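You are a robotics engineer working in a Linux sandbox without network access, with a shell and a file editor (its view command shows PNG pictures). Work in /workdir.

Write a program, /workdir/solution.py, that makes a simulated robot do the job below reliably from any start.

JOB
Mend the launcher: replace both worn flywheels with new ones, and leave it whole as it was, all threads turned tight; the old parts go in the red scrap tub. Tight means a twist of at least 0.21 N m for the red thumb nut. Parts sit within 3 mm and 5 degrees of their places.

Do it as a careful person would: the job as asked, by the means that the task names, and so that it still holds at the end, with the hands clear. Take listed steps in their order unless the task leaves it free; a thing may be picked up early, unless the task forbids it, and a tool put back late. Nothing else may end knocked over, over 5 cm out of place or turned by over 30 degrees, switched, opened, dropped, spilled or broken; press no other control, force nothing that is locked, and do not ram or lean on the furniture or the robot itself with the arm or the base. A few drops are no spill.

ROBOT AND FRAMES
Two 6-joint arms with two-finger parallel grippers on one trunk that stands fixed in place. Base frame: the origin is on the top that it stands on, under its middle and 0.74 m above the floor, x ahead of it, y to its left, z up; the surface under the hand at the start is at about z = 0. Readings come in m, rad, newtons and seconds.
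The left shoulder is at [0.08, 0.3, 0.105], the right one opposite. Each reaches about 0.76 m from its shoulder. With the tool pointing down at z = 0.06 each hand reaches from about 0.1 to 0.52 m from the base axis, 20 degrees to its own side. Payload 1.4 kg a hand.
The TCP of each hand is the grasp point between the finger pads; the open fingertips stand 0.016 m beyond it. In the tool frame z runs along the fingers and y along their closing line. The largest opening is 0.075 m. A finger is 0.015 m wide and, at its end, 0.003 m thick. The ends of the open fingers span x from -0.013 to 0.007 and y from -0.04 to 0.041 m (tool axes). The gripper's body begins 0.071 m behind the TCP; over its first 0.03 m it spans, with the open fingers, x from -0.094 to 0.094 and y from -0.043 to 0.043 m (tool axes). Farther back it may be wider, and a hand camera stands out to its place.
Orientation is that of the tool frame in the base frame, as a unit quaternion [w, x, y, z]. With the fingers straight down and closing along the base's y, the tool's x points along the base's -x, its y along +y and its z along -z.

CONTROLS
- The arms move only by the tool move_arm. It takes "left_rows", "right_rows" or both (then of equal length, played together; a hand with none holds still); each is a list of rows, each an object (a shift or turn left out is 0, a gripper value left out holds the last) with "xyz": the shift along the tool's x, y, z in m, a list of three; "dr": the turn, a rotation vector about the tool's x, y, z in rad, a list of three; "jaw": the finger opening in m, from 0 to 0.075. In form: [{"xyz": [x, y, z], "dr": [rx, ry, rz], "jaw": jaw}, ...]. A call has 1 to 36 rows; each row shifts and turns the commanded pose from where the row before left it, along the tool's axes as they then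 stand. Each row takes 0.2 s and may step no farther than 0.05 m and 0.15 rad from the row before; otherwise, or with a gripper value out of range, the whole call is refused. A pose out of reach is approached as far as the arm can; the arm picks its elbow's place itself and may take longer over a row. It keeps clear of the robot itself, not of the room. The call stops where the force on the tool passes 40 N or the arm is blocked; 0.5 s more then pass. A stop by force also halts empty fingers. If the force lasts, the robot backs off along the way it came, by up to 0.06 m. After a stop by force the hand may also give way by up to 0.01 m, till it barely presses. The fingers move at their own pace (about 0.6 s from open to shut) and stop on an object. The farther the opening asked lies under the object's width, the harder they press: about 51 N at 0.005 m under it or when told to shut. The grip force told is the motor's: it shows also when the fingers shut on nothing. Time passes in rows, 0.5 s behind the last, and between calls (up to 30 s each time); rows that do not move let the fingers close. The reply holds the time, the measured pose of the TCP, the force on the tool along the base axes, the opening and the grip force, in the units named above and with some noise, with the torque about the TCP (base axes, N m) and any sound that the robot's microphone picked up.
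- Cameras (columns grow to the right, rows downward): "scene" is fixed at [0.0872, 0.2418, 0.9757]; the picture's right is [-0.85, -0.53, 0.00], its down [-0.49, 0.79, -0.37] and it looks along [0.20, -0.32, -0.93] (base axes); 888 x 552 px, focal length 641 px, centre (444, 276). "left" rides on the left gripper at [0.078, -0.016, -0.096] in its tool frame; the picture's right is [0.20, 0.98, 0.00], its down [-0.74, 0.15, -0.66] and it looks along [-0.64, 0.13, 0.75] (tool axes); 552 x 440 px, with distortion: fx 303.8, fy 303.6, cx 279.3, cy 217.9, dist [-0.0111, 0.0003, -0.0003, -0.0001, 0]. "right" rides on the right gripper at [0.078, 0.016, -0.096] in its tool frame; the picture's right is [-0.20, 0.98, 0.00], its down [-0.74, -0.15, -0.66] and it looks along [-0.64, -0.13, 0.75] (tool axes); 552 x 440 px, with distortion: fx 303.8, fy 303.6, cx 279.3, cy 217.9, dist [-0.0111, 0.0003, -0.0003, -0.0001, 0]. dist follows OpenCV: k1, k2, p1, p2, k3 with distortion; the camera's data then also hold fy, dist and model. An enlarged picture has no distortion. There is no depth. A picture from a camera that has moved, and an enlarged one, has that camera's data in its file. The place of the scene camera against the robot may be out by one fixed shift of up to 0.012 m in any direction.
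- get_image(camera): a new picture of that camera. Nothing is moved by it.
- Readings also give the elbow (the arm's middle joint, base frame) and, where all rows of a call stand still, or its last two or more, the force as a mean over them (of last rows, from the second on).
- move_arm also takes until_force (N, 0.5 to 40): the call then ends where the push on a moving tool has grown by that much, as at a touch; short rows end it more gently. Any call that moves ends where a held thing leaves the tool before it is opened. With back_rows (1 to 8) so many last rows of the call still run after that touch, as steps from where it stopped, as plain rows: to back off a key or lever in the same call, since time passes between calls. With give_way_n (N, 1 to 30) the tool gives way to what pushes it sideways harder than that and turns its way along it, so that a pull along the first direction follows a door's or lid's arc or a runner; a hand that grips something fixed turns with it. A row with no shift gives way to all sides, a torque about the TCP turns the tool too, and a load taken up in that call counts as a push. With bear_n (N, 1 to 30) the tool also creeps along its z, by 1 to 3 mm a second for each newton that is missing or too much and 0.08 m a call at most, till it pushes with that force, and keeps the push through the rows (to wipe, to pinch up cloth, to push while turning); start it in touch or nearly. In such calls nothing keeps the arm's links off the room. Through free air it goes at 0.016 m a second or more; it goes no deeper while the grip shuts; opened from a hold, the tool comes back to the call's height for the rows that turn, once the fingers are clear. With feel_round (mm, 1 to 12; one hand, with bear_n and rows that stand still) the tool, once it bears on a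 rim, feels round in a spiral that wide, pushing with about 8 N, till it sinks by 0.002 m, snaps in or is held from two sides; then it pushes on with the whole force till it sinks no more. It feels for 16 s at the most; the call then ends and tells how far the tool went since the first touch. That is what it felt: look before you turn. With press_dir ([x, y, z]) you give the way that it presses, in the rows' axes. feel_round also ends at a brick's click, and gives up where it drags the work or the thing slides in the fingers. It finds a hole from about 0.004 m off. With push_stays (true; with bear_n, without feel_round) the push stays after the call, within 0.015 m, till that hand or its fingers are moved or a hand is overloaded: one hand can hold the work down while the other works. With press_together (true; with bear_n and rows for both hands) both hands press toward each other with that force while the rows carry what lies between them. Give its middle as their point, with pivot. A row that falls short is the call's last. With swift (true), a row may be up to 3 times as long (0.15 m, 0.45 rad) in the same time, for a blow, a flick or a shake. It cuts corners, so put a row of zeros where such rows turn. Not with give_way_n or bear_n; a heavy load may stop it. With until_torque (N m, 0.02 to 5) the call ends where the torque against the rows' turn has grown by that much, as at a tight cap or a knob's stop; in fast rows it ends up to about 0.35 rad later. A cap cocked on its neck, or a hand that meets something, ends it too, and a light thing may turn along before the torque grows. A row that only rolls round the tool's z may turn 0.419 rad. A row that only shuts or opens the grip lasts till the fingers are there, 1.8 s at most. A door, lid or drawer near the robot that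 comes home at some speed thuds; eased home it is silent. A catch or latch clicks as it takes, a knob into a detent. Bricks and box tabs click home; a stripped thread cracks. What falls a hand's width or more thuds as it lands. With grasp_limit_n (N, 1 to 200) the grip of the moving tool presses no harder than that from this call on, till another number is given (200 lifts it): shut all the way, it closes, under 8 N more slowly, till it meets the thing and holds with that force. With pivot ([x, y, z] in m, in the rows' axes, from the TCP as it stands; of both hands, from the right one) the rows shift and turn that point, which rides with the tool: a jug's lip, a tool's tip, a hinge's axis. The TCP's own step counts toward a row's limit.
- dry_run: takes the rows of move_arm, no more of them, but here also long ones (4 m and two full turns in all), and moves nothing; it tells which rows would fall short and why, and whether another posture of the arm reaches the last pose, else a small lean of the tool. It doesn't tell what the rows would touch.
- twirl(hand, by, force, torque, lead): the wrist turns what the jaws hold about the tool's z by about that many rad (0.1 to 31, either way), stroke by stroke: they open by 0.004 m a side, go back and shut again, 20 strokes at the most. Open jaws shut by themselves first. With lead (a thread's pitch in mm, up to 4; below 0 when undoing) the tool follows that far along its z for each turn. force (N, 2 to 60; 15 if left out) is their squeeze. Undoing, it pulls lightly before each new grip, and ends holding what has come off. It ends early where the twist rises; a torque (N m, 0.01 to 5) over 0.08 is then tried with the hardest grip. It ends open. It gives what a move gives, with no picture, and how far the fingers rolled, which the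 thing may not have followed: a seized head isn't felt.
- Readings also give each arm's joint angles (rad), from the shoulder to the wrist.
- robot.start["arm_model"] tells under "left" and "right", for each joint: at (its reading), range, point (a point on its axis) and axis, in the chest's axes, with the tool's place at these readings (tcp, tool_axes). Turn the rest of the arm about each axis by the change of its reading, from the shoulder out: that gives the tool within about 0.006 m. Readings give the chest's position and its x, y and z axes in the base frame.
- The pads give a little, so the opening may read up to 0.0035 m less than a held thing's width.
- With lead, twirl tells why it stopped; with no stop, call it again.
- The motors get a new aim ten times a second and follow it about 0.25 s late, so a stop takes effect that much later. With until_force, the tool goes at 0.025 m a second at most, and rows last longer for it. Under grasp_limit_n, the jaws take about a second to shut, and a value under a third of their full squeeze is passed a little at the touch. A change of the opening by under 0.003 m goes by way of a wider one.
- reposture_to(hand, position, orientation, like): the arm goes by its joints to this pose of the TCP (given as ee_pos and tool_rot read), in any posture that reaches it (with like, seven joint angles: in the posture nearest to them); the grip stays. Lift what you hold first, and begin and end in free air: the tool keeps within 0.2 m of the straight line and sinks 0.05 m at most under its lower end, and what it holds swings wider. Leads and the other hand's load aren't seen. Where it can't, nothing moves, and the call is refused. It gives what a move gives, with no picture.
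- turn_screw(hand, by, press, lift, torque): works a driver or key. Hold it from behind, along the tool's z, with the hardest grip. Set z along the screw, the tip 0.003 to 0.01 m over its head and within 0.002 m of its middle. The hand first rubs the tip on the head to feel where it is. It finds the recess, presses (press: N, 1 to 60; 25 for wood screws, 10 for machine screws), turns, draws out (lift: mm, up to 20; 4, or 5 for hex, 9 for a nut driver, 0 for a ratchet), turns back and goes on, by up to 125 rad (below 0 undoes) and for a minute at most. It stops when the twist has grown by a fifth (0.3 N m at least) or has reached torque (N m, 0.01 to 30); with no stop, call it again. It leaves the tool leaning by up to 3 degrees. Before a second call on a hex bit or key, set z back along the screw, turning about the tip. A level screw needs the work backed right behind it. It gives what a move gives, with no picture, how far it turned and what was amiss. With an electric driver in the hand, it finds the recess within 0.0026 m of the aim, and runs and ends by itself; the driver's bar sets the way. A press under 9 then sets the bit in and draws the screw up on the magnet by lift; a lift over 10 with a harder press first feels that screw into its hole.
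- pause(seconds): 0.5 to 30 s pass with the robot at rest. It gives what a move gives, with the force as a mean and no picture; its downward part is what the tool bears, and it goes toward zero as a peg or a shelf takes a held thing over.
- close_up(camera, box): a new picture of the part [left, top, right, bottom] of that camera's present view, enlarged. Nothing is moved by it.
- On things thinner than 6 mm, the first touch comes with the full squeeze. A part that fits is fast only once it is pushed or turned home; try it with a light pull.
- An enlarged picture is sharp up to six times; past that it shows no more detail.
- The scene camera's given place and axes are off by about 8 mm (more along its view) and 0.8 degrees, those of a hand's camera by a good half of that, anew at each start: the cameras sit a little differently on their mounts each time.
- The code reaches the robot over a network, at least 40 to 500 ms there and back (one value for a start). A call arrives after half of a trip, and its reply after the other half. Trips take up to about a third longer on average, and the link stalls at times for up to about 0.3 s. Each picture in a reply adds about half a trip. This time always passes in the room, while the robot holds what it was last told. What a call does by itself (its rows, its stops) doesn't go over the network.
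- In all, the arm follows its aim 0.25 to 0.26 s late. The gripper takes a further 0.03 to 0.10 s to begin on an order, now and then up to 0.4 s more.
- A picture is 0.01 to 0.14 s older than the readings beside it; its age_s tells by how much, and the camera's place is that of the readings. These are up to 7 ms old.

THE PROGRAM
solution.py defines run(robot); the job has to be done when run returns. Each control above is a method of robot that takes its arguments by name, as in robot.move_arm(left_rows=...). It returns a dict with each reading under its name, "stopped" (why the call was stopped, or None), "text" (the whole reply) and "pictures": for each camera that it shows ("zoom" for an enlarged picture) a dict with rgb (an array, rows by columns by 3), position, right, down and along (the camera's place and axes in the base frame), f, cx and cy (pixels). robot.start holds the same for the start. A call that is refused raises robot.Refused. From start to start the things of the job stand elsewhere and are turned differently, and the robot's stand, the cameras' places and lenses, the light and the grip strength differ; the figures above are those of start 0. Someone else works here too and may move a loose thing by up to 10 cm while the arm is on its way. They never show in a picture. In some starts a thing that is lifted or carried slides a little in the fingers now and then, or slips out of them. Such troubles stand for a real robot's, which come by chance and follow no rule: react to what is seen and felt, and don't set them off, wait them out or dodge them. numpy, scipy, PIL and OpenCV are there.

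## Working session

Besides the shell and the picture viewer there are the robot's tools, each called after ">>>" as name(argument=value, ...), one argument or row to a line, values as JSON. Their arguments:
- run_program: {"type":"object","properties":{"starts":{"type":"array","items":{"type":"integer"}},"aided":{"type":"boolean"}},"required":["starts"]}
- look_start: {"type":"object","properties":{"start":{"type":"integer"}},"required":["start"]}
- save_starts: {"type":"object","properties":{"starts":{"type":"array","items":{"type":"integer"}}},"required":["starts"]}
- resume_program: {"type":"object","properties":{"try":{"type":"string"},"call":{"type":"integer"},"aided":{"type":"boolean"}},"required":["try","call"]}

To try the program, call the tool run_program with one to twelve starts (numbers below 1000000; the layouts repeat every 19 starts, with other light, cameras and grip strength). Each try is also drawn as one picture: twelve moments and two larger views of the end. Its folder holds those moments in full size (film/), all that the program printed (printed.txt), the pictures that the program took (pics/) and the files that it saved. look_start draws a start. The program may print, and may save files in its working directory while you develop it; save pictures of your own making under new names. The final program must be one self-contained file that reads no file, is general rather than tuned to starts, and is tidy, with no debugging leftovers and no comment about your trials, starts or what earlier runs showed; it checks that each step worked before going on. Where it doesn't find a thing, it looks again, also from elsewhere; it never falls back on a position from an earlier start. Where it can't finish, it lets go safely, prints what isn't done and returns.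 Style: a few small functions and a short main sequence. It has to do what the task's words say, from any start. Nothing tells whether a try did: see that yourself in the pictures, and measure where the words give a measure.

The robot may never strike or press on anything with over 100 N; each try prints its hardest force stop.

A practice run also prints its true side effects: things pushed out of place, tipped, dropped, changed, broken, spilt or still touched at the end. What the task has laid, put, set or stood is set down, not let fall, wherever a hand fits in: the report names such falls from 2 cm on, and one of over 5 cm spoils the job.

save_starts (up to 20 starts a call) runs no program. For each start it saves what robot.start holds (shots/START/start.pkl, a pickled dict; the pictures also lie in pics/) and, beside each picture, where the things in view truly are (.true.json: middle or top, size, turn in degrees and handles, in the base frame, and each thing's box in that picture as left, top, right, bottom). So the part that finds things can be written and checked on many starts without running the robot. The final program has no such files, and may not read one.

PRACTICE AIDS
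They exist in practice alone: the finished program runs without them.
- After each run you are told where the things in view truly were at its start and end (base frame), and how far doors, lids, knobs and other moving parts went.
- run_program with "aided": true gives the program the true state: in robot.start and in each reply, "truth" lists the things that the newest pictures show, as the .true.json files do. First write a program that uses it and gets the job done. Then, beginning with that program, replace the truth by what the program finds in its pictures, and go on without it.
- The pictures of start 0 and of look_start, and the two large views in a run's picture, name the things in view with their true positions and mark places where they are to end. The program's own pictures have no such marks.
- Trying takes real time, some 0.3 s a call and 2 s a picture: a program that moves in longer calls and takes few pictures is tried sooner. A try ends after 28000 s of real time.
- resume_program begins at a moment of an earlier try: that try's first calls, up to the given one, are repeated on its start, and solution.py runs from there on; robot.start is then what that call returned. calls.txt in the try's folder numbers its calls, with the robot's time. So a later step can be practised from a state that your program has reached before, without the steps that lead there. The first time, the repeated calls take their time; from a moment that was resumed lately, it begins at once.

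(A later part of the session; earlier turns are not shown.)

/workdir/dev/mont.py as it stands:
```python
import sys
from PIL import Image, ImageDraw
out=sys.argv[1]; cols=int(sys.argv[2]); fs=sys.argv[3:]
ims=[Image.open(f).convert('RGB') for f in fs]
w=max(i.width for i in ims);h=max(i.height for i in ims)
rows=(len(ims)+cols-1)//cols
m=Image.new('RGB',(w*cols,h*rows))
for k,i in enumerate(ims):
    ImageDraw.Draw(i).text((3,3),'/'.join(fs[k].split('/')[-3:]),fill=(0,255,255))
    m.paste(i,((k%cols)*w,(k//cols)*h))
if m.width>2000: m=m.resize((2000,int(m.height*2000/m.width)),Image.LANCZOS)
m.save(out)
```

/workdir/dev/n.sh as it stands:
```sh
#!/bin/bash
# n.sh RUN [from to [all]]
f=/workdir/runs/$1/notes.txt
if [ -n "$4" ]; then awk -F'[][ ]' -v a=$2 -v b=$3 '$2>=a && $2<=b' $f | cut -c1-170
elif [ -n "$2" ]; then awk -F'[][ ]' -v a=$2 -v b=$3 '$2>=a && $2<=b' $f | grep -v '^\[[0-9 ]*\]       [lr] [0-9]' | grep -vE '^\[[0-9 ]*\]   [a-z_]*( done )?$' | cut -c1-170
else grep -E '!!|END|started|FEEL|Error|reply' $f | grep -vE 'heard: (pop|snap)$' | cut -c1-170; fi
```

>>> run_program(
  starts=[1,3,4,5,6,7,8,9,10,11,12,13],
  aided=true,
)

```text
start 1: the program ran to its end; ended at 1140 s after 508 calls; force stops 0; side effects: none; picture: runs/025_start1/film.png
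truly, at the start (base frame, m): launcher base middle [0.406, 0.108, 0.062], turned -98.0 degrees; wheel guard middle [0.406, 0.108, 0.104], turned -98.0 degrees; new flywheel middle [0.276, 0.355, 0.01], turned 54.0 degrees; new flywheel middle [0.379, 0.312, 0.01], turned 33.0 degrees; red thumb nut middle [0.422, 0.217, 0.115], turned -98.0 degrees; red thumb nut middle [0.39, -0.001, 0.115], turned -98.0 degrees; worn flywheel middle [0.413, 0.158, 0.069], turned -98.0 degrees; worn flywheel middle [0.398, 0.058, 0.069], turned -98.0 degrees; red scrap tub top [0.332, -0.145, 0.004], turned -90.0 degrees; drum gear middle [0.422, -0.305, 0.018], turned -79.0 degrees; double gear middle [0.337, -0.315, 0.01], turned -73.0 degrees; double gear middle [0.412, -0.395, 0.01], turned -56.0 degrees; crank pinion middle [0.332, -0.4, 0.028], turned -90.0 degrees; scrap tub middle [0.332, -0.145, 0.018], turned -90.0 degrees; bearing bridge middle [0.402, -0.6, 0.016], turned -90.0 degrees; bridge rest middle [0.402, -0.6, 0.006], turned -90.0 degrees
truly, at the end (base frame, m): launcher base middle [0.405, 0.108, 0.062], turned -99.0 degrees; wheel guard middle [0.405, 0.108, 0.104], turned -99.0 degrees; new flywheel middle [0.413, 0.158, 0.069], turned -124.0 degrees; new flywheel middle [0.398, 0.058, 0.069], turned 121.0 degrees; red thumb nut middle [0.422, 0.217, 0.115], turned -5.0 degrees; red thumb nut middle [0.389, -0.001, 0.115], turned -50.0 degrees; steel axle middle [0.252, -0.41, 0.035], turned -90.0 degrees; steel axle middle [0.252, -0.38, 0.035], turned -90.0 degrees; axle block middle [0.252, -0.365, 0.011], turned -90.0 degrees; crank pinion middle [0.332, -0.4, 0.028], turned -90.0 degrees; double gear middle [0.337, -0.315, 0.01], turned -73.0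 degrees; double gear middle [0.412, -0.395, 0.01], turned -56.0 degrees; bearing bridge middle [0.402, -0.6, 0.016], turned -90.0 degrees; bridge rest middle [0.402, -0.6, 0.006], turned -90.0 degrees; drum gear middle [0.422, -0.305, 0.018], turned -79.0 degrees; scrap tub middle [0.339, -0.147, 0.018], turned -90.0 degrees
The launcher is mended.

start 3: the program ran to its end; ended at 992 s after 474 calls; force stops 0; side effects: none; picture: runs/025_start3/film.png
truly, at the start (base frame, m): launcher base middle [0.382, -0.302, 0.062], turned -82.0 degrees; wheel guard middle [0.382, -0.302, 0.104], turned -82.0 degrees; new flywheel middle [0.196, -0.118, 0.01], turned -171.0 degrees; new flywheel middle [0.424, -0.047, 0.01], turned 70.0 degrees; red thumb nut middle [0.366, -0.193, 0.115], turned -82.0 degrees; red thumb nut middle [0.398, -0.411, 0.115], turned -82.0 degrees; worn flywheel middle [0.375, -0.252, 0.069], turned -82.0 degrees; worn flywheel middle [0.39, -0.353, 0.069], turned -82.0 degrees; red scrap tub top [0.332, -0.545, 0.004], turned -90.0 degrees; launcher leaflet middle [0.601, -0.247, 0.133], turned -93.0 degrees; scrap tub middle [0.332, -0.545, 0.018], turned -90.0 degrees; drum gear middle [0.422, -0.705, 0.018], turned -79.0 degrees
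truly, at the end (base frame, m): launcher base middle [0.383, -0.302, 0.062], turned -82.0 degrees; wheel guard middle [0.383, -0.303, 0.104], turned -82.0 degrees; new flywheel middle [0.39, -0.353, 0.069], turned -15.0 degrees; new flywheel middle [0.376, -0.252, 0.069], turned 38.0 degrees; red thumb nut middle [0.367, -0.193, 0.115], turned -68.0 degrees; red thumb nut middle [0.399, -0.411, 0.115], turned 57.0 degrees; worn flywheel middle [0.366, -0.546, 0.014], turned -169.0 degrees; worn flywheel middle [0.297, -0.547, 0.014], turned 48.0 degrees; red scrap tub top [0.332, -0.545, 0.004], turned -90.0 degrees; scrap tub middle [0.332, -0.545, 0.018], turned -90.0 degrees; steel axle middle [0.252, -0.72, 0.035], turned -90.0 degrees; steel axle middle [0.252, -0.75, 0.035], turned -90.0 degrees; double gear middle [0.337, -0.715, 0.01], turned -73.0 degrees; axle block middle [0.252, -0.765, 0.011], turned -90.0 degrees; steel axle middle [0.252, -0.78, 0.035], turned -90.0 degrees; drum gear middle [0.422, -0.705, 0.018], turned -79.0 degrees
The launcher is mended.

start 4: the program ran to its end; ended at 1018 s after 449 calls; force stops 0; side effects: none; picture: runs/025_start4/film.png
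truly, at the start (base frame, m): launcher base middle [0.226, 0.075, 0.062], turned -87.0 degrees; wheel guard middle [0.226, 0.075, 0.104], turned -87.0 degrees; new flywheel middle [0.364, -0.034, 0.01], turned 74.0 degrees; new flywheel middle [0.361, 0.072, 0.01], turned -40.0 degrees; red thumb nut middle [0.221, 0.185, 0.115], turned -87.0 degrees; red thumb nut middle [0.231, -0.035, 0.115], turned -87.0 degrees; worn flywheel middle [0.224, 0.126, 0.069], turned -87.0 degrees; worn flywheel middle [0.228, 0.024, 0.069], turned -87.0 degrees; red scrap tub top [0.282, -0.195, 0.004], turned -90.0 degrees; drum gear middle [0.372, -0.355, 0.018], turned -79.0 degrees; double gear middle [0.287, -0.365, 0.01], turned -73.0 degrees; scrap tub middle [0.282, -0.195, 0.018], turned -90.0 degrees; double gear middle [0.362, -0.445, 0.01], turned -56.0 degrees; axle block middle [0.202, -0.415, 0.011], turned -90.0 degrees; steel axle middle [0.202, -0.46, 0.035], turned -90.0 degrees; launcher leaflet middle [0.536, -0.048, 0.133], turned -87.0 degrees
truly, at the end (base frame, m): launcher base middle [0.227, 0.075, 0.062], turned -87.0 degrees; wheel guard middle [0.227, 0.074, 0.104], turned -87.0 degrees; new flywheel middle [0.229, 0.024, 0.069], turned 142.0 degrees; new flywheel middle [0.224, 0.126, 0.069], turned -37.0 degrees; red thumb nut middle [0.222, 0.185, 0.115], turned -2.0 degrees; red thumb nut middle [0.232, -0.035, 0.115], turned 39.0 degrees; worn flywheel middle [0.248, -0.195, 0.014], turned 147.0 degrees; worn flywheel middle [0.317, -0.197, 0.014], turned -13.0 degrees; red scrap tub top [0.282, -0.195, 0.004], turned -90.0 degrees; steel axle middle [0.202, -0.46, 0.035], turned -90.0 degrees; steel axle middle [0.202, -0.43, 0.035],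 turned -90.0 degrees; steel axle middle [0.202, -0.4, 0.035], turned -90.0 degrees; steel axle middle [0.202, -0.37, 0.035], turned -90.0 degrees; axle block middle [0.202, -0.415, 0.011], turned -90.0 degrees; crank pinion middle [0.282, -0.45, 0.028], turned -90.0 degrees; double gear middle [0.287, -0.365, 0.01], turned -73.0 degrees
The launcher is mended.

start 5: the program ran to its end; ended at 1009 s after 500 calls; force stops 0; side effects: none; picture: runs/025_start5/film.png
truly, at the start (base frame, m): launcher base middle [0.227, 0.077, 0.062], turned -89.0 degrees; wheel guard middle [0.227, 0.077, 0.104], turned -89.0 degrees; new flywheel middle [0.395, -0.013, 0.01], turned -178.0 degrees; new flywheel middle [0.368, 0.216, 0.01], turned -145.0 degrees; red thumb nut middle [0.224, 0.187, 0.115], turned -89.0 degrees; red thumb nut middle [0.229, -0.033, 0.115], turned -89.0 degrees; worn flywheel middle [0.225, 0.128, 0.069], turned -89.0 degrees; worn flywheel middle [0.228, 0.026, 0.069], turned -89.0 degrees; red scrap tub top [0.332, -0.145, 0.004], turned -90.0 degrees; drum gear middle [0.422, -0.305, 0.018], turned -79.0 degrees; double gear middle [0.337, -0.315, 0.01], turned -73.0 degrees; double gear middle [0.412, -0.395, 0.01], turned -56.0 degrees; crank pinion middle [0.332, -0.4, 0.028], turned -90.0 degrees; steel axle middle [0.252, -0.32, 0.035], turned -90.0 degrees; steel axle middle [0.252, -0.35, 0.035], turned -90.0 degrees; steel axle middle [0.252, -0.38, 0.035], turned -90.0 degrees
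truly, at the end (base frame, m): launcher base middle [0.228, 0.077, 0.062], turned -88.0 degrees; wheel guard middle [0.228, 0.077, 0.104], turned -88.0 degrees; new flywheel middle [0.23, 0.026, 0.069], turned -150.0 degrees; new flywheel middle [0.227, 0.128, 0.069], turned -118.0 degrees; red thumb nut middle [0.225, 0.187, 0.115], turned -15.0 degrees; red thumb nut middle [0.231, -0.033, 0.115], turned -50.0 degrees; worn flywheel middle [0.366, -0.146, 0.014], turned 47.0 degrees; worn flywheel middle [0.298, -0.146, 0.014], turned -101.0 degrees; red scrap tub top [0.332, -0.145, 0.004], turned -90.0 degrees; steel axle middle [0.252, -0.41, 0.035], turned -90.0 degrees; steel axle middle [0.252, -0.38, 0.035], turned -90.0 degrees; steel axle middle [0.252, -0.35, 0.035], turned -90.0 degrees; axle block middle [0.252, -0.365, 0.011], turned -90.0 degrees; steel axle middle [0.252, -0.32, 0.035], turned -90.0 degrees; crank pinion middle [0.332, -0.4, 0.028], turned -90.0 degrees; double gear middle [0.337, -0.315, 0.01], turned -73.0 degrees
Trying again: the left hand was stopped (stopped in row 8 (left hand): the held thing left the tool; the commanded pose is now the measured one).
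Trying again: the guard did not come along.
The launcher is mended.

start 6: the program ran to its end; ended at 443 s after 241 calls; force stops 0; side effects: none; picture: runs/025_start6/film.png
truly, at the start (base frame, m): launcher base middle [0.291, 0.057, 0.062], turned -99.0 degrees; wheel guard middle [0.291, 0.057, 0.104], turned -99.0 degrees; new flywheel middle [0.382, 0.289, 0.01], turned -155.0 degrees; new flywheel middle [0.427, 0.113, 0.01], turned -167.0 degrees; red thumb nut middle [0.308, 0.165, 0.115], turned -99.0 degrees; red thumb nut middle [0.275, -0.052, 0.115], turned -99.0 degrees; worn flywheel middle [0.299, 0.107, 0.069], turned -99.0 degrees; worn flywheel middle [0.284, 0.006, 0.069], turned -99.0 degrees; drum gear middle [0.422, -0.305, 0.018], turned -79.0 degrees; double gear middle [0.337, -0.315, 0.01], turned -73.0 degrees; double gear middle [0.412, -0.395, 0.01], turned -56.0 degrees; crank pinion middle [0.332, -0.4, 0.028], turned -90.0 degrees; axle block middle [0.252, -0.365, 0.011], turned -90.0 degrees; scrap tub middle [0.332, -0.145, 0.018], turned -90.0 degrees; bearing bridge middle [0.402, -0.6, 0.016], turned -90.0 degrees; bridge rest middle [0.402, -0.6, 0.006], turned -90.0 degrees
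truly, at the end (base frame, m): launcher base middle [0.291, 0.056, 0.062], turned -99.0 degrees; wheel guard middle [0.291, 0.056, 0.104], turned -99.0 degrees; new flywheel middle [0.382, 0.289, 0.01], turned -155.0 degrees; new flywheel middle [0.427, 0.113, 0.01], turned -167.0 degrees; red thumb nut middle [0.308, 0.165, 0.115], turned -99.0 degrees; worn flywheel middle [0.299, 0.107, 0.069], turned -99.0 degrees; worn flywheel middle [0.283, 0.006, 0.069], turned -99.0 degrees; steel axle middle [0.252, -0.41, 0.035], turned -90.0 degrees; steel axle middle [0.252, -0.38, 0.035], turned -90.0 degrees; steel axle middle [0.252, -0.35, 0.035], turned -90.0 degrees; axle block middle [0.252, -0.365, 0.011], turned -90.0 degrees; steel axle middle [0.252, -0.32, 0.035], turned -90.0 degrees; crank pinion middle [0.332, -0.4, 0.028], turned -90.0 degrees; double gear middle [0.337, -0.315, 0.01], turned -73.0 degrees; double gear middle [0.412, -0.395, 0.01], turned -56.0 degrees; bearing bridge middle [0.402, -0.6, 0.016], turned -90.0 degrees
Trying again: the thumb nut is not where it was.
Stopping: the thumb nut is not to be found. Not done: set aside (thumb nut), set aside (thumb nut), set aside (guard), scrap (worn flywheel), scrap (worn flywheel), fit on (new flywheel), fit on (new flywheel), fit on (guard), tighten (thumb nut), tighten (thumb nut)

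start 7: the program ran to its end; ended at 1043 s after 454 calls; force stops 0; side effects: none; picture: runs/025_start7/film.png
truly, at the start (base frame, m): launcher base middle [0.235, -0.004, 0.062], turned -104.0 degrees; wheel guard middle [0.235, -0.004, 0.104], turned -104.0 degrees; new flywheel middle [0.386, -0.027, 0.01], turned 179.0 degrees; new flywheel middle [0.31, 0.218, 0.01], turned -174.0 degrees; red thumb nut middle [0.262, 0.102, 0.115], turned -104.0 degrees; red thumb nut middle [0.207, -0.111, 0.115], turned -104.0 degrees; worn flywheel middle [0.247, 0.045, 0.069], turned -104.0 degrees; worn flywheel middle [0.222, -0.054, 0.069], turned -104.0 degrees; red scrap tub top [0.332, -0.245, 0.004], turned -90.0 degrees; scrap tub middle [0.332, -0.245, 0.018], turned -90.0 degrees; drum gear middle [0.422, -0.405, 0.018], turned -79.0 degrees; double gear middle [0.337, -0.415, 0.01], turned -73.0 degrees; steel axle middle [0.252, -0.42, 0.035], turned -90.0 degrees; steel axle middle [0.252, -0.45, 0.035], turned -90.0 degrees; double gear middle [0.412, -0.495, 0.01], turned -56.0 degrees; crank pinion middle [0.332, -0.5, 0.028], turned -90.0 degrees
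truly, at the end (base frame, m): launcher base middle [0.235, -0.004, 0.062], turned -105.0 degrees; wheel guard middle [0.235, -0.004, 0.104], turned -105.0 degrees; new flywheel middle [0.222, -0.054, 0.069], turned 10.0 degrees; new flywheel middle [0.248, 0.045, 0.069], turned 150.0 degrees; red thumb nut middle [0.264, 0.102, 0.115], turned -109.0 degrees; red thumb nut middle [0.207, -0.111, 0.115], turned -60.0 degrees; worn flywheel middle [0.367, -0.241, 0.014], turned -146.0 degrees; worn flywheel middle [0.29, -0.246, 0.014], turned 131.0 degrees; red scrap tub top [0.332, -0.245, 0.004], turned -90.0 degrees; steel axle middle [0.252, -0.45, 0.035], turned -90.0 degrees; steel axle middle [0.252, -0.48, 0.035], turned -90.0 degrees; steel axle middle [0.252, -0.42, 0.035], turned -90.0 degrees; steel axle middle [0.252, -0.51, 0.035], turned -90.0 degrees; axle block middle [0.252, -0.465, 0.011], turned -90.0 degrees; crank pinion middle [0.332, -0.5, 0.028], turned -90.0 degrees; double gear middle [0.337, -0.415, 0.01], turned -73.0 degrees
The launcher is mended.

start 8: the program ran to its end; ended at 982 s after 461 calls; force stops 0; side effects: none; picture: runs/025_start8/film.png
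truly, at the start (base frame, m): launcher base middle [0.226, 0.064, 0.062], turned -80.0 degrees; wheel guard middle [0.226, 0.064, 0.104], turned -80.0 degrees; new flywheel middle [0.396, 0.155, 0.01], turned -17.0 degrees; new flywheel middle [0.259, 0.369, 0.01], turned -79.0 degrees; red thumb nut middle [0.206, 0.172, 0.115], turned -80.0 degrees; red thumb nut middle [0.246, -0.044, 0.115], turned -80.0 degrees; worn flywheel middle [0.217, 0.114, 0.069], turned -80.0 degrees; worn flywheel middle [0.235, 0.014, 0.069], turned -80.0 degrees; drum gear middle [0.422, -0.305, 0.018], turned -79.0 degrees; double gear middle [0.337, -0.315, 0.01], turned -73.0 degrees; double gear middle [0.412, -0.395, 0.01], turned -56.0 degrees; crank pinion middle [0.332, -0.4, 0.028], turned -90.0 degrees; steel axle middle [0.252, -0.32, 0.035], turned -90.0 degrees; steel axle middle [0.252, -0.35, 0.035], turned -90.0 degrees; steel axle middle [0.252, -0.38, 0.035], turned -90.0 degrees; axle block middle [0.252, -0.365, 0.011], turned -90.0 degrees
truly, at the end (base frame, m): launcher base middle [0.227, 0.064, 0.062], turned -79.0 degrees; wheel guard middle [0.227, 0.064, 0.104], turned -79.0 degrees; new flywheel middle [0.236, 0.014, 0.069], turned 167.0 degrees; new flywheel middle [0.217, 0.114, 0.069], turned -105.0 degrees; red thumb nut middle [0.206, 0.172, 0.115], turned -34.0 degrees; red thumb nut middle [0.247, -0.044, 0.115], turned 5.0 degrees; worn flywheel middle [0.366, -0.143, 0.014], turned 141.0 degrees; worn flywheel middle [0.297, -0.147, 0.014], turned -90.0 degrees; red scrap tub top [0.332, -0.145, 0.004], turned -90.0 degrees; steel axle middle [0.252, -0.41, 0.035], turned -90.0 degrees; steel axle middle [0.252, -0.38, 0.035], turned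 -90.0 degrees; steel axle middle [0.252, -0.35, 0.035], turned -90.0 degrees; axle block middle [0.252, -0.365, 0.011], turned -90.0 degrees; steel axle middle [0.252, -0.32, 0.035], turned -90.0 degrees; crank pinion middle [0.332, -0.4, 0.028], turned -90.0 degrees; double gear middle [0.337, -0.315, 0.01], turned -73.0 degrees
The launcher is mended.

start 9: the program ran to its end; ended at 1071 s after 477 calls; force stops 0; side effects: none; picture: runs/025_start9/film.png
truly, at the start (base frame, m): launcher base middle [0.262, 0.085, 0.062], turned -58.0 degrees; wheel guard middle [0.262, 0.085, 0.104], turned -58.0 degrees; new flywheel middle [0.425, 0.238, 0.01], turned -1.0 degrees; new flywheel middle [0.437, 0.358, 0.01], turned -97.0 degrees; red thumb nut middle [0.204, 0.178, 0.115], turned -58.0 degrees; red thumb nut middle [0.32, -0.008, 0.115], turned -58.0 degrees; worn flywheel middle [0.235, 0.128, 0.069], turned -58.0 degrees; worn flywheel middle [0.289, 0.042, 0.069], turned -58.0 degrees; drum gear middle [0.422, -0.305, 0.018], turned -79.0 degrees; double gear middle [0.337, -0.315, 0.01], turned -73.0 degrees; double gear middle [0.412, -0.395, 0.01], turned -56.0 degrees; crank pinion middle [0.332, -0.4, 0.028], turned -90.0 degrees; scrap tub middle [0.332, -0.145, 0.018], turned -90.0 degrees; launcher leaflet middle [0.593, 0.128, 0.133], turned -91.0 degrees; bearing bridge middle [0.402, -0.6, 0.016], turned -90.0 degrees; bridge rest middle [0.402, -0.6, 0.006], turned -90.0 degrees
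truly, at the end (base frame, m): launcher base middle [0.259, 0.084, 0.062], turned -59.0 degrees; wheel guard middle [0.26, 0.085, 0.104], turned -59.0 degrees; new flywheel middle [0.286, 0.041, 0.069], turned 177.0 degrees; new flywheel middle [0.233, 0.128, 0.069], turned -104.0 degrees; red thumb nut middle [0.202, 0.178, 0.115], turned 13.0 degrees; red thumb nut middle [0.316, -0.01, 0.115], turned 114.0 degrees; worn flywheel middle [0.365, -0.143, 0.014], turned 169.0 degrees; worn flywheel middle [0.299, -0.146, 0.014], turned -94.0 degrees; red scrap tub top [0.332, -0.145, 0.004], turned -90.0 degrees; steel axle middle [0.252, -0.41, 0.035], turned -90.0 degrees; steel axle middle [0.252, -0.38, 0.035], turned -90.0 degrees; steel axle middle [0.252, -0.35, 0.035], turned -90.0 degrees; axle block middle [0.252, -0.365, 0.011], turned -90.0 degrees; steel axle middle [0.252, -0.32, 0.035], turned -90.0 degrees; crank pinion middle [0.332, -0.4, 0.028], turned -90.0 degrees; double gear middle [0.337, -0.315, 0.01], turned -73.0 degrees
The launcher is mended.

start 10: the program ran to its end; ended at 699 s after 383 calls; force stops 0; side effects: none; picture: runs/025_start10/film.png
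truly, at the start (base frame, m): launcher base middle [0.227, -0.011, 0.062], turned -108.0 degrees; wheel guard middle [0.227, -0.011, 0.104], turned -108.0 degrees; new flywheel middle [0.414, -0.063, 0.01], turned -63.0 degrees; new flywheel middle [0.203, 0.217, 0.01], turned 124.0 degrees; red thumb nut middle [0.26, 0.093, 0.115], turned -108.0 degrees; red thumb nut middle [0.193, -0.116, 0.115], turned -108.0 degrees; worn flywheel middle [0.242, 0.037, 0.069], turned -108.0 degrees; worn flywheel middle [0.211, -0.06, 0.069], turned -108.0 degrees; red scrap tub top [0.332, -0.245, 0.004], turned -90.0 degrees; scrap tub middle [0.332, -0.245, 0.018], turned -90.0 degrees; drum gear middle [0.422, -0.405, 0.018], turned -79.0 degrees; double gear middle [0.337, -0.415, 0.01], turned -73.0 degrees; steel axle middle [0.252, -0.42, 0.035], turned -90.0 degrees; steel axle middle [0.252, -0.45, 0.035], turned -90.0 degrees; double gear middle [0.412, -0.495, 0.01], turned -56.0 degrees; crank pinion middle [0.332, -0.5, 0.028], turned -90.0 degrees
truly, at the end (base frame, m): launcher base middle [0.228, -0.011, 0.062], turned -107.0 degrees; wheel guard middle [0.19, -0.323, 0.004], turned -90.0 degrees; new flywheel middle [0.213, -0.06, 0.069], turned 127.0 degrees; new flywheel middle [0.243, 0.037, 0.069], turned 116.0 degrees; red thumb nut middle [0.165, 0.153, 0.007], turned -86.0 degrees; red thumb nut middle [0.312, -0.124, 0.007], turned -34.0 degrees; worn flywheel middle [0.363, -0.246, 0.014], turned -66.0 degrees; worn flywheel middle [0.291, -0.247, 0.014], turned 129.0 degrees; red scrap tub top [0.332, -0.246, 0.004], turned -90.0 degrees; steel axle middle [0.252, -0.45, 0.035], turned -90.0 degrees; steel axle middle [0.252, -0.48, 0.035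], turned -90.0 degrees; steel axle middle [0.252, -0.42, 0.035], turned -90.0 degrees; steel axle middle [0.252, -0.51, 0.035], turned -90.0 degrees; axle block middle [0.252, -0.465, 0.011], turned -90.0 degrees; crank pinion middle [0.332, -0.5, 0.028], turned -90.0 degrees; double gear middle [0.337, -0.415, 0.01], turned -73.0 degrees
Trying again: the right hand does not get to its place.
Trying again: the right hand does not get to its place.
Trying again: the right hand does not get to its place.
Trying again: the right hand does not get to its place.
Trying again: the right hand does not get to its place.
Trying again: the right hand does not get to its place.
Trying again: the right hand does not get to its place.
Trying again: the right hand does not get to its place.
Stopping: every attempt with the guard failed. Not done: fit on (guard), tighten (thumb nut), tighten (thumb nut)

start 11: the program ran to its end; ended at 1045 s after 463 calls; force stops 0; side effects: none; picture: runs/025_start11/film.png
truly, at the start (base frame, m): launcher base middle [0.373, 0.072, 0.062], turned -73.0 degrees; wheel guard middle [0.373, 0.072, 0.104], turned -73.0 degrees; new flywheel middle [0.283, 0.308, 0.01], turned 115.0 degrees; new flywheel middle [0.449, 0.279, 0.01], turned 156.0 degrees; red thumb nut middle [0.341, 0.178, 0.115], turned -73.0 degrees; red thumb nut middle [0.405, -0.033, 0.115], turned -73.0 degrees; worn flywheel middle [0.359, 0.121, 0.069], turned -73.0 degrees; worn flywheel middle [0.388, 0.024, 0.069], turned -73.0 degrees; red scrap tub top [0.332, -0.145, 0.004], turned -90.0 degrees; drum gear middle [0.422, -0.305, 0.018], turned -79.0 degrees; double gear middle [0.337, -0.315, 0.01], turned -73.0 degrees; double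 gear middle [0.412, -0.395, 0.01], turned -56.0 degrees; crank pinion middle [0.332, -0.4, 0.028], turned -90.0 degrees; steel axle middle [0.252, -0.32, 0.035], turned -90.0 degrees; axle block middle [0.252, -0.365, 0.011], turned -90.0 degrees; scrap tub middle [0.332, -0.145, 0.018], turned -90.0 degrees
truly, at the end (base frame, m): launcher base middle [0.374, 0.072, 0.062], turned -74.0 degrees; wheel guard middle [0.374, 0.071, 0.104], turned -74.0 degrees; new flywheel middle [0.359, 0.121, 0.069], turned 105.0 degrees; new flywheel middle [0.388, 0.023, 0.069], turned -67.0 degrees; red thumb nut middle [0.343, 0.177, 0.115], turned -34.0 degrees; red thumb nut middle [0.405, -0.034, 0.115], turned -25.0 degrees; worn flywheel middle [0.362, -0.142, 0.014], turned 173.0 degrees; worn flywheel middle [0.298, -0.143, 0.014], turned -32.0 degrees; red scrap tub top [0.332, -0.145, 0.004], turned -90.0 degrees; steel axle middle [0.252, -0.41, 0.035], turned -90.0 degrees; steel axle middle [0.252, -0.38, 0.035], turned -90.0 degrees; axle block middle [0.252, -0.365, 0.011], turned -90.0 degrees; steel axle middle [0.252, -0.32, 0.035], turned -90.0 degrees; crank pinion middle [0.332, -0.4, 0.028], turned -90.0 degrees; double gear middle [0.337, -0.315, 0.01], turned -73.0 degrees; double gear middle [0.412, -0.395, 0.01], turned -56.0 degrees
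Trying again: the new flywheel has moved.
Trying again: the new flywheel has moved.
The launcher is mended.

start 12: the program ran to its end; ended at 1009 s after 487 calls; force stops 0; side effects: none; picture: runs/025_start12/film.png
truly, at the start (base frame, m): launcher base middle [0.3, -0.076, 0.062], turned -31.0 degrees; wheel guard middle [0.3, -0.076, 0.104], turned -31.0 degrees; new flywheel middle [0.158, 0.156, 0.01], turned -126.0 degrees; new flywheel middle [0.401, 0.118, 0.01], turned 122.0 degrees; red thumb nut middle [0.394, -0.132, 0.115], turned -31.0 degrees; worn flywheel middle [0.256, -0.05, 0.069], turned -31.0 degrees; worn flywheel middle [0.344, -0.102, 0.069], turned -31.0 degrees; red scrap tub top [0.332, -0.345, 0.004], turned -90.0 degrees; scrap tub middle [0.332, -0.345, 0.018], turned -90.0 degrees; launcher leaflet middle [0.574, -0.221, 0.133], turned -88.0 degrees; drum gear middle [0.422, -0.505, 0.018], turned -79.0 degrees; double gear middle [0.337, -0.515, 0.01], turned -73.0 degrees; steel axle middle [0.252, -0.52, 0.035], turned -90.0 degrees; steel axle middle [0.252, -0.55, 0.035], turned -90.0 degrees; double gear middle [0.412, -0.595, 0.01], turned -56.0 degrees; axle block middle [0.252, -0.565, 0.011], turned -90.0 degrees
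truly, at the end (base frame, m): launcher base middle [0.298, -0.074, 0.062], turned -32.0 degrees; wheel guard middle [0.298, -0.074, 0.104], turned -32.0 degrees; new flywheel middle [0.255, -0.047, 0.069], turned -153.0 degrees; new flywheel middle [0.341, -0.101, 0.069], turned 100.0 degrees; red thumb nut middle [0.205, -0.016, 0.115], turned -32.0 degrees; red thumb nut middle [0.391, -0.132, 0.115], turned 21.0 degrees; worn flywheel middle [0.29, -0.346, 0.014], turned 26.0 degrees; worn flywheel middle [0.364, -0.346, 0.014], turned 67.0 degrees; red scrap tub top [0.332, -0.345, 0.004], turned -90.0 degrees; steel axle middle [0.252, -0.52, 0.035], turned -90.0 degrees; steel axle middle [0.252, -0.55, 0.035], turned -90.0 degrees; steel axle middle [0.252, -0.58, 0.035], turned -90.0 degrees; axle block middle [0.252, -0.565, 0.011], turned -90.0 degrees; steel axle middle [0.252, -0.61, 0.035], turned -90.0 degrees; double gear middle [0.337, -0.515, 0.01], turned -73.0 degrees; scrap tub middle [0.332, -0.345, 0.018], turned -90.0 degrees
Trying again: the guard has moved.
The launcher is mended.

start 13: the program ran to its end; ended at 939 s after 428 calls; force stops 0; side effects: none; picture: runs/025_start13/film.png
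truly, at the start (base frame, m): launcher base middle [0.337, 0.088, 0.062], turned -65.0 degrees; wheel guard middle [0.337, 0.088, 0.104], turned -65.0 degrees; new flywheel middle [0.262, 0.382, 0.01], turned -124.0 degrees; new flywheel middle [0.319, 0.297, 0.01], turned 101.0 degrees; red thumb nut middle [0.289, 0.188, 0.115], turned -65.0 degrees; red thumb nut middle [0.384, -0.011, 0.115], turned -65.0 degrees; worn flywheel middle [0.315, 0.134, 0.069], turned -65.0 degrees; worn flywheel middle [0.359, 0.042, 0.069], turned -65.0 degrees; red scrap tub top [0.332, -0.145, 0.004], turned -90.0 degrees; drum gear middle [0.422, -0.305, 0.018], turned -79.0 degrees; double gear middle [0.337, -0.315, 0.01], turned -73.0 degrees; double gear middle [0.412, -0.395, 0.01], turned -56.0 degrees; crank pinion middle [0.332, -0.4, 0.028], turned -90.0 degrees; scrap tub middle [0.332, -0.145, 0.018], turned -90.0 degrees; launcher leaflet middle [0.568, 0.154, 0.133], turned -89.0 degrees; bearing bridge middle [0.402, -0.6, 0.016], turned -90.0 degrees
truly, at the end (base frame, m): launcher base middle [0.336, 0.087, 0.062], turned -65.0 degrees; wheel guard middle [0.335, 0.087, 0.104], turned -65.0 degrees; new flywheel middle [0.314, 0.134, 0.069], turned -158.0 degrees; new flywheel middle [0.358, 0.041, 0.069], turned -145.0 degrees; red thumb nut middle [0.289, 0.187, 0.115], turned 83.0 degrees; red thumb nut middle [0.383, -0.012, 0.115], turned 41.0 degrees; worn flywheel middle [0.362, -0.141, 0.014], turned 171.0 degrees; worn flywheel middle [0.293, -0.143, 0.014], turned 49.0 degrees; red scrap tub top [0.332, -0.145, 0.004], turned -90.0 degrees; steel axle middle [0.252, -0.41, 0.035], turned -90.0 degrees; steel axle middle [0.252, -0.38, 0.035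], turned -90.0 degrees; axle block middle [0.252, -0.365, 0.011], turned -90.0 degrees; crank pinion middle [0.332, -0.4, 0.028], turned -90.0 degrees; double gear middle [0.337, -0.315, 0.01], turned -73.0 degrees; double gear middle [0.412, -0.395, 0.01], turned -56.0 degrees; bearing bridge middle [0.402, -0.6, 0.016], turned -90.0 degrees
Trying again: the new flywheel has moved.
Trying again: the new flywheel has moved.
The launcher is mended.
```

```bash
cd /workdir; dev/n.sh 025_start6 95 135 | cut -c1-165; ls runs/025_start6/fit_01[0-3]*
```

```text
[101 258]   unscrew done  turns 6.4 <launc 291 56 62 y-99 t0> <thumb 274 -52 130 y58 t1> <wheel 291 56 104 y-99 t0> <worn  283 6 69 y-99 t0>
[102 259]   pick done <thumb 273 -53 153 y58 t1>
[104 261]     load thumb nut 13/32 shift [0. 0. 0.] turn [-0. -0. -0.]
[110 269]     locate thumb nut r110 0/44 sd=None at [ 320.   -150.      1.45] yaw 93.0 d=[-0.  0. -0.]
[112 270]     locate thumb nut r112 0/51,12/36 sd=None at [ 320.   -150.      1.45] yaw 93.0 d=[ 0.  0. -0.]
[114 272]     locate thumb nut r114 0/47,8/36 sd=None at [ 320.   -150.      1.45] yaw 93.0 d=[0. 0. 0.]
[116 274]     locate thumb nut r116 0/41,10/30 sd=None at [ 320.   -150.      1.45] yaw 93.0 d=[0. 0. 0.]
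[118 275]     locate thumb nut r118 0/31 sd=None at [ 320.   -150.      1.45] yaw 93.0 d=[-0.  0. -0.]
[118 275] !! Trying again: the thumb nut is not where it was.
[120 277]   make_safe done <thumb 312 -149 11 y39 t0>
runs/025_start6/fit_0104_held.jpg
runs/025_start6/fit_0110_thumb_no.jpg
runs/025_start6/fit_0112_thumb_no.jpg
runs/025_start6/fit_0114_thumb_no.jpg
runs/025_start6/fit_0116_thumb_no.jpg
runs/025_start6/fit_0118_thumb_no.jpg
```

```bash
cd /workdir; n=$(grep -m1 '!!' runs/025_start10/notes.txt | tr -d '[' | cut -d' ' -f1); dev/n.sh 025_start10 $((n-14)) $((n+6)) all | cut -c1-150; grep -A22 'set_aside guard' runs/025_start10/notes.txt | grep -E 'plan|done|locate guard' | cut -c1-150
```

```text
[261 563]       l 3 at [250.1  34.6 115.8] miss [-0.   1.   3.9] [-0.6 -0.4 -0.2] f [-0.4  0.1 -1.4] m -0.04 w 74.9 g 0.2
[262 564]       l 4 at [251.1  35.6 137. ] miss [-1.   0.  -1.6] [ 0.3  0.1 -0.2] f [ 1.  -0.1  0.9] m 0.0 w 74.9 g 0.1
[263 564]     locate launcher l263 273/277,273/277,273/277 sd=0.3 at [235.44 -13.54   1.28] yaw 72.8 d=[ 0.45 -1.12  1.53] e=[ 0.52  0.41 -1.14] [-0.3
[263 564]     off_seat new flywheel 119/122,119/122,119/122 -0.7
[263 564]   let_go done <new f 243 37 69 y116 t0>
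[263 564]   mount done 
[263 564] MOVE 8 fit_on guard  real 809
[263 564]   plan guard at [ 194.37 -324.97   -1.37] right tilt 0.2 relay False
[265 574]       l 20 at [183.9 455.9 188.4] miss [0.7 0.8 1.6] [ 0.2 -0.4  0.7] f [1.1 1.9 1.4] m -0.06 w 74.9 g 0.0
[265 574]   pick
[266 575]       r 1 at [ 184.5 -457.2  189.2] miss [0. 0. 0.] [0. 0. 0.] f [-0.5  0.4  0.3] m 0.02 w 74.9 g 0.1
[267 582]       r 17 at [ 195.3 -327.7   66.9] miss [-0.9  0.2 -1. ] [0.1 0.1 0.8] f [ 0.3 -0.7  1.5] m 0.0 w 74.9 g 0.1
[268 582]     locate guard r268 144/144,144/144 sd=1.8 at [ 194.81 -325.06   -1.56] yaw 90.0 d=[ 0.44 -0.09 -0.19]
[269 584]       r 1 at [ 195.6 -327.8   66.7] miss [0. 0. 0.] [0. 0. 0.] f [-0.5 -0.2  1.2] m 0.03 w 70.0 g 0.1
[270 585]       reply None right hand out of reach, approached as far as the arm can: row 2 (row 2: the arm would meet the robot's body; short by 0.00
[270 585]       r 5 at [ 195.5 -327.3   46.2] miss [-0.7 -0.2 -8.5] [-0.1 -0.   0.1] f [0.3 0.3 0.8] m -0.03 w 70.0 g 0.1
[271 586]       reply None right hand out of reach, approached as far as the arm can: row 2 (row 2: the arm would meet the robot's body; short by 0.00
[271 586]       r 5 at [ 195.4 -327.3   46.2] miss [-0.6 -0.2 -8.5] [-0.1 -0.   0.1] f [0.1 0.3 1.6] m -0.03 w 70.0 g 0.1
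[272 587]       reply None right hand out of reach, approached as far as the arm can: row 2 (row 2: the arm would meet the robot's body; short by 0.00
[272 587]       r 5 at [ 195.4 -327.4   46.2] miss [-0.6 -0.1 -8.5] [-0.1 -0.   0.1] f [0.3 0.5 1.1] m -0.04 w 70.0 g 0.0
[273 588]       reply None right hand out of reach, approached as far as the arm can: row 2 (row 2: the arm would meet the robot's body; short by 0.00
[273 588]       r 5 at [ 195.4 -327.3   46.2] miss [-0.6 -0.2 -8.5] [-0.1 -0.   0.1] f [ 0.1 -0.6 -0.1] m 0.01 w 70.0 g 0.0
[274 589]       reply None right hand out of reach, approached as far as the arm can: row 2 (row 2: the arm would meet the robot's body; short by 0.00
[274 589]       r 5 at [ 194.1 -327.1   46.8] miss [ 0.7 -0.4 -9.1] [-0.1 -0.2 -0.1] f [ 0.4  0.3 -1.7] m 0.02 w 70.0 g 0.1
[275 590]       reply None right hand out of reach, approached as far as the arm can: row 2 (row 2: the arm would meet the robot's body; short by 0.00
[275 590]       r 5 at [ 195.8 -327.    47.5] miss [-1.  -0.5 -9.8] [ 0.   0.5 -0.3] f [-1.   0.   1.2] m 0.04 w 70.0 g 0.1
[275 590] !! Trying again: the right hand does not get to its place.
[275 590]   make_safe
[276 591]       r 2 at [ 195.4 -327.3   47.1] miss [0.4 0.3 0.4] [-0.  -0.   0.1] f [0.3 0.  0.1] m 0.01 w 74.9 g 0.1
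[277 592]       r 3 at [ 194.4 -327.6   85. ] miss [1.3 0.6 2.5] [-0.  -0.3  0.1] f [ 0.4  1.3 -1.6] m -0.06 w 74.9 g 0.2
[277 592]   make_safe done 
[277 592]   plan guard at [ 194.81 -325.06   -1.56] right tilt 0.2 relay False
[277 592]   pick
[278 593]       r 1 at [ 194.5 -327.5   85. ] miss [0. 0. 0.] [0. 0. 0.] f [ 0.2  0.1 -0.4] m -0.03 w 74.9 g 0.1
[279 594]       r 2 at [ 194.8 -328.1   67.6] miss [ 0.   0.6 -1.9] [0.1 0.2 0.1] f [-0.6 -0.4  1.7] m -0.02 w 74.9 g 0.0
[280 594]     locate guard r280 143/143,143/143 sd=1.8 at [ 194.84 -325.85   -1.58] yaw 90.0 d=[ 0.03 -0.79 -0.02]
[281 596]       r 1 at [ 193.7 -328.    66.2] miss [0. 0. 0.] [0. 0. 0.] f [-0.4  0.6 -0.2] m 0.0 w 70.0 g 0.0
[166 396]   plan guard at [234.23 -14.53 100.3 ] right tilt 0.2 relay False
[176 419]   pick done <wheel 226 -12 150 y-107 t0>
```

```bash
cd /workdir; dev/n.sh 025_start6 0 60 | grep -E 'tub|new fly' | cut -c1-165; grep -E '^\[(17[6-9]|18[0-6]) ' runs/025_start10/notes.txt | cut -c1-260; python3 dev/mont.py /tmp/a.png 3 runs/025_start6/fit_0104_held.jpg runs/025_start6/fit_011[02]*.jpg $(ls runs/025_start6/fit_00*scrap* | head -3)
```

```text
[56 112]     locate scrap tub r39 117/141,117/141 sd=1.1 at [ 337.8  -146.66   -0.21] yaw -0.1 d=[-2.2  -6.66 -0.21]
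[56 112]     locate new flywheel l11 62/63,62/63 sd=1.4 at [385.84 289.    -0.43] yaw 5.8 d=[ 1.84  1.   -0.43]
[56 112]     locate new flywheel l19 62/72,62/72 sd=1.7 at [433.95 113.12  -0.19] yaw 0.6 d=[ 1.95 -2.88 -0.19]
[176 419]       r 2 at [232.6 -16.2 161.9] miss [1.3 2.2 2. ] [ 0.2  0.1 -0.4] f [-2.9 -4.3 -4.3] m 0.03 w 51.4 g 58.7
[176 419]   pick done <wheel 226 -12 150 y-107 t0>
[176 419]   set_down
[177 424]       r 18 at [ 195.5 -327.9   76.9] miss [-0.5  0.4  0.3] [-0.1 -0.1  0.1] f [1.4 2.  1. ] m -0.02 w 51.4 g 58.9
[178 424]     load guard 142/152 shift [-1.41  0.33 -1.55] turn [-0.09 -0.59  0.71]
[179 426]       r 5 at [ 195.2 -327.1   35.9] miss [ 0.1 -1.3 -0.5] [-0.6  0.3 -0. ] f [-0.4 -0.7 -0.5] m 0.0 w 51.4 g 58.2
[180 428]       r 6 at [ 195.8 -327.5   15. ] miss [-0.5 -0.9 -5.5] [-0.2  0.3  0.1] f [-0.6  0.3  6. ] m 0.01 w 51.4 g 59.1
[180 428]   let_go
[181 429]       r 2 at [ 196.9 -327.8   15.6] miss [-1.6 -0.6 -0.6] [-0.1  0.6  0.1] f [1.  0.2 0.9] m 0.03 w 61.2 g 0.1
[182 431]       r 3 at [ 194.8 -327.5   51.7] miss [ 0.5 -0.9  3.2] [-0.3 -0.2 -0.2] f [ 0.3  0.4 -1.3] m -0.01 w 74.9 g 0.0
[183 432]       r 2 at [ 195.1 -327.5   67.2] miss [ 0.2 -0.9  3.3] [-0.2 -0.3 -0.3] f [ 0.9  1.3 -0.2] m -0.05 w 74.9 g 0.1
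[184 432]     locate guard r184 144/144,143/143 sd=1.7 at [ 194.37 -324.97   -1.37] yaw 89.8 d=[-0.63  0.03 -0.85]
[184 432]   let_go done <wheel 190 -323 4 y-90 t0>
[184 432]   set_down done 
[184 432] MOVE 4 scrap worn flywheel  real 665
[184 432]   plan worn flywheel at [219.78 -60.2   59.42] right tilt 0.0 relay False
[184 432]   pick
[185 434]       r 1 at [ 195.2 -327.5   67.2] miss [0. 0. 0.] [0. 0. 0.] f [ 0.1  0.1 -0.9] m 0.01 w 74.9 g 0.0
[186 438]       r 17 at [220.5 -60.1 133.1] miss [-0.7 -0.1 -3.7] [-0.3  0.5 -0.1] f [1.3 1.9 1. ] m 0.01 w 74.9 g 0.0
```

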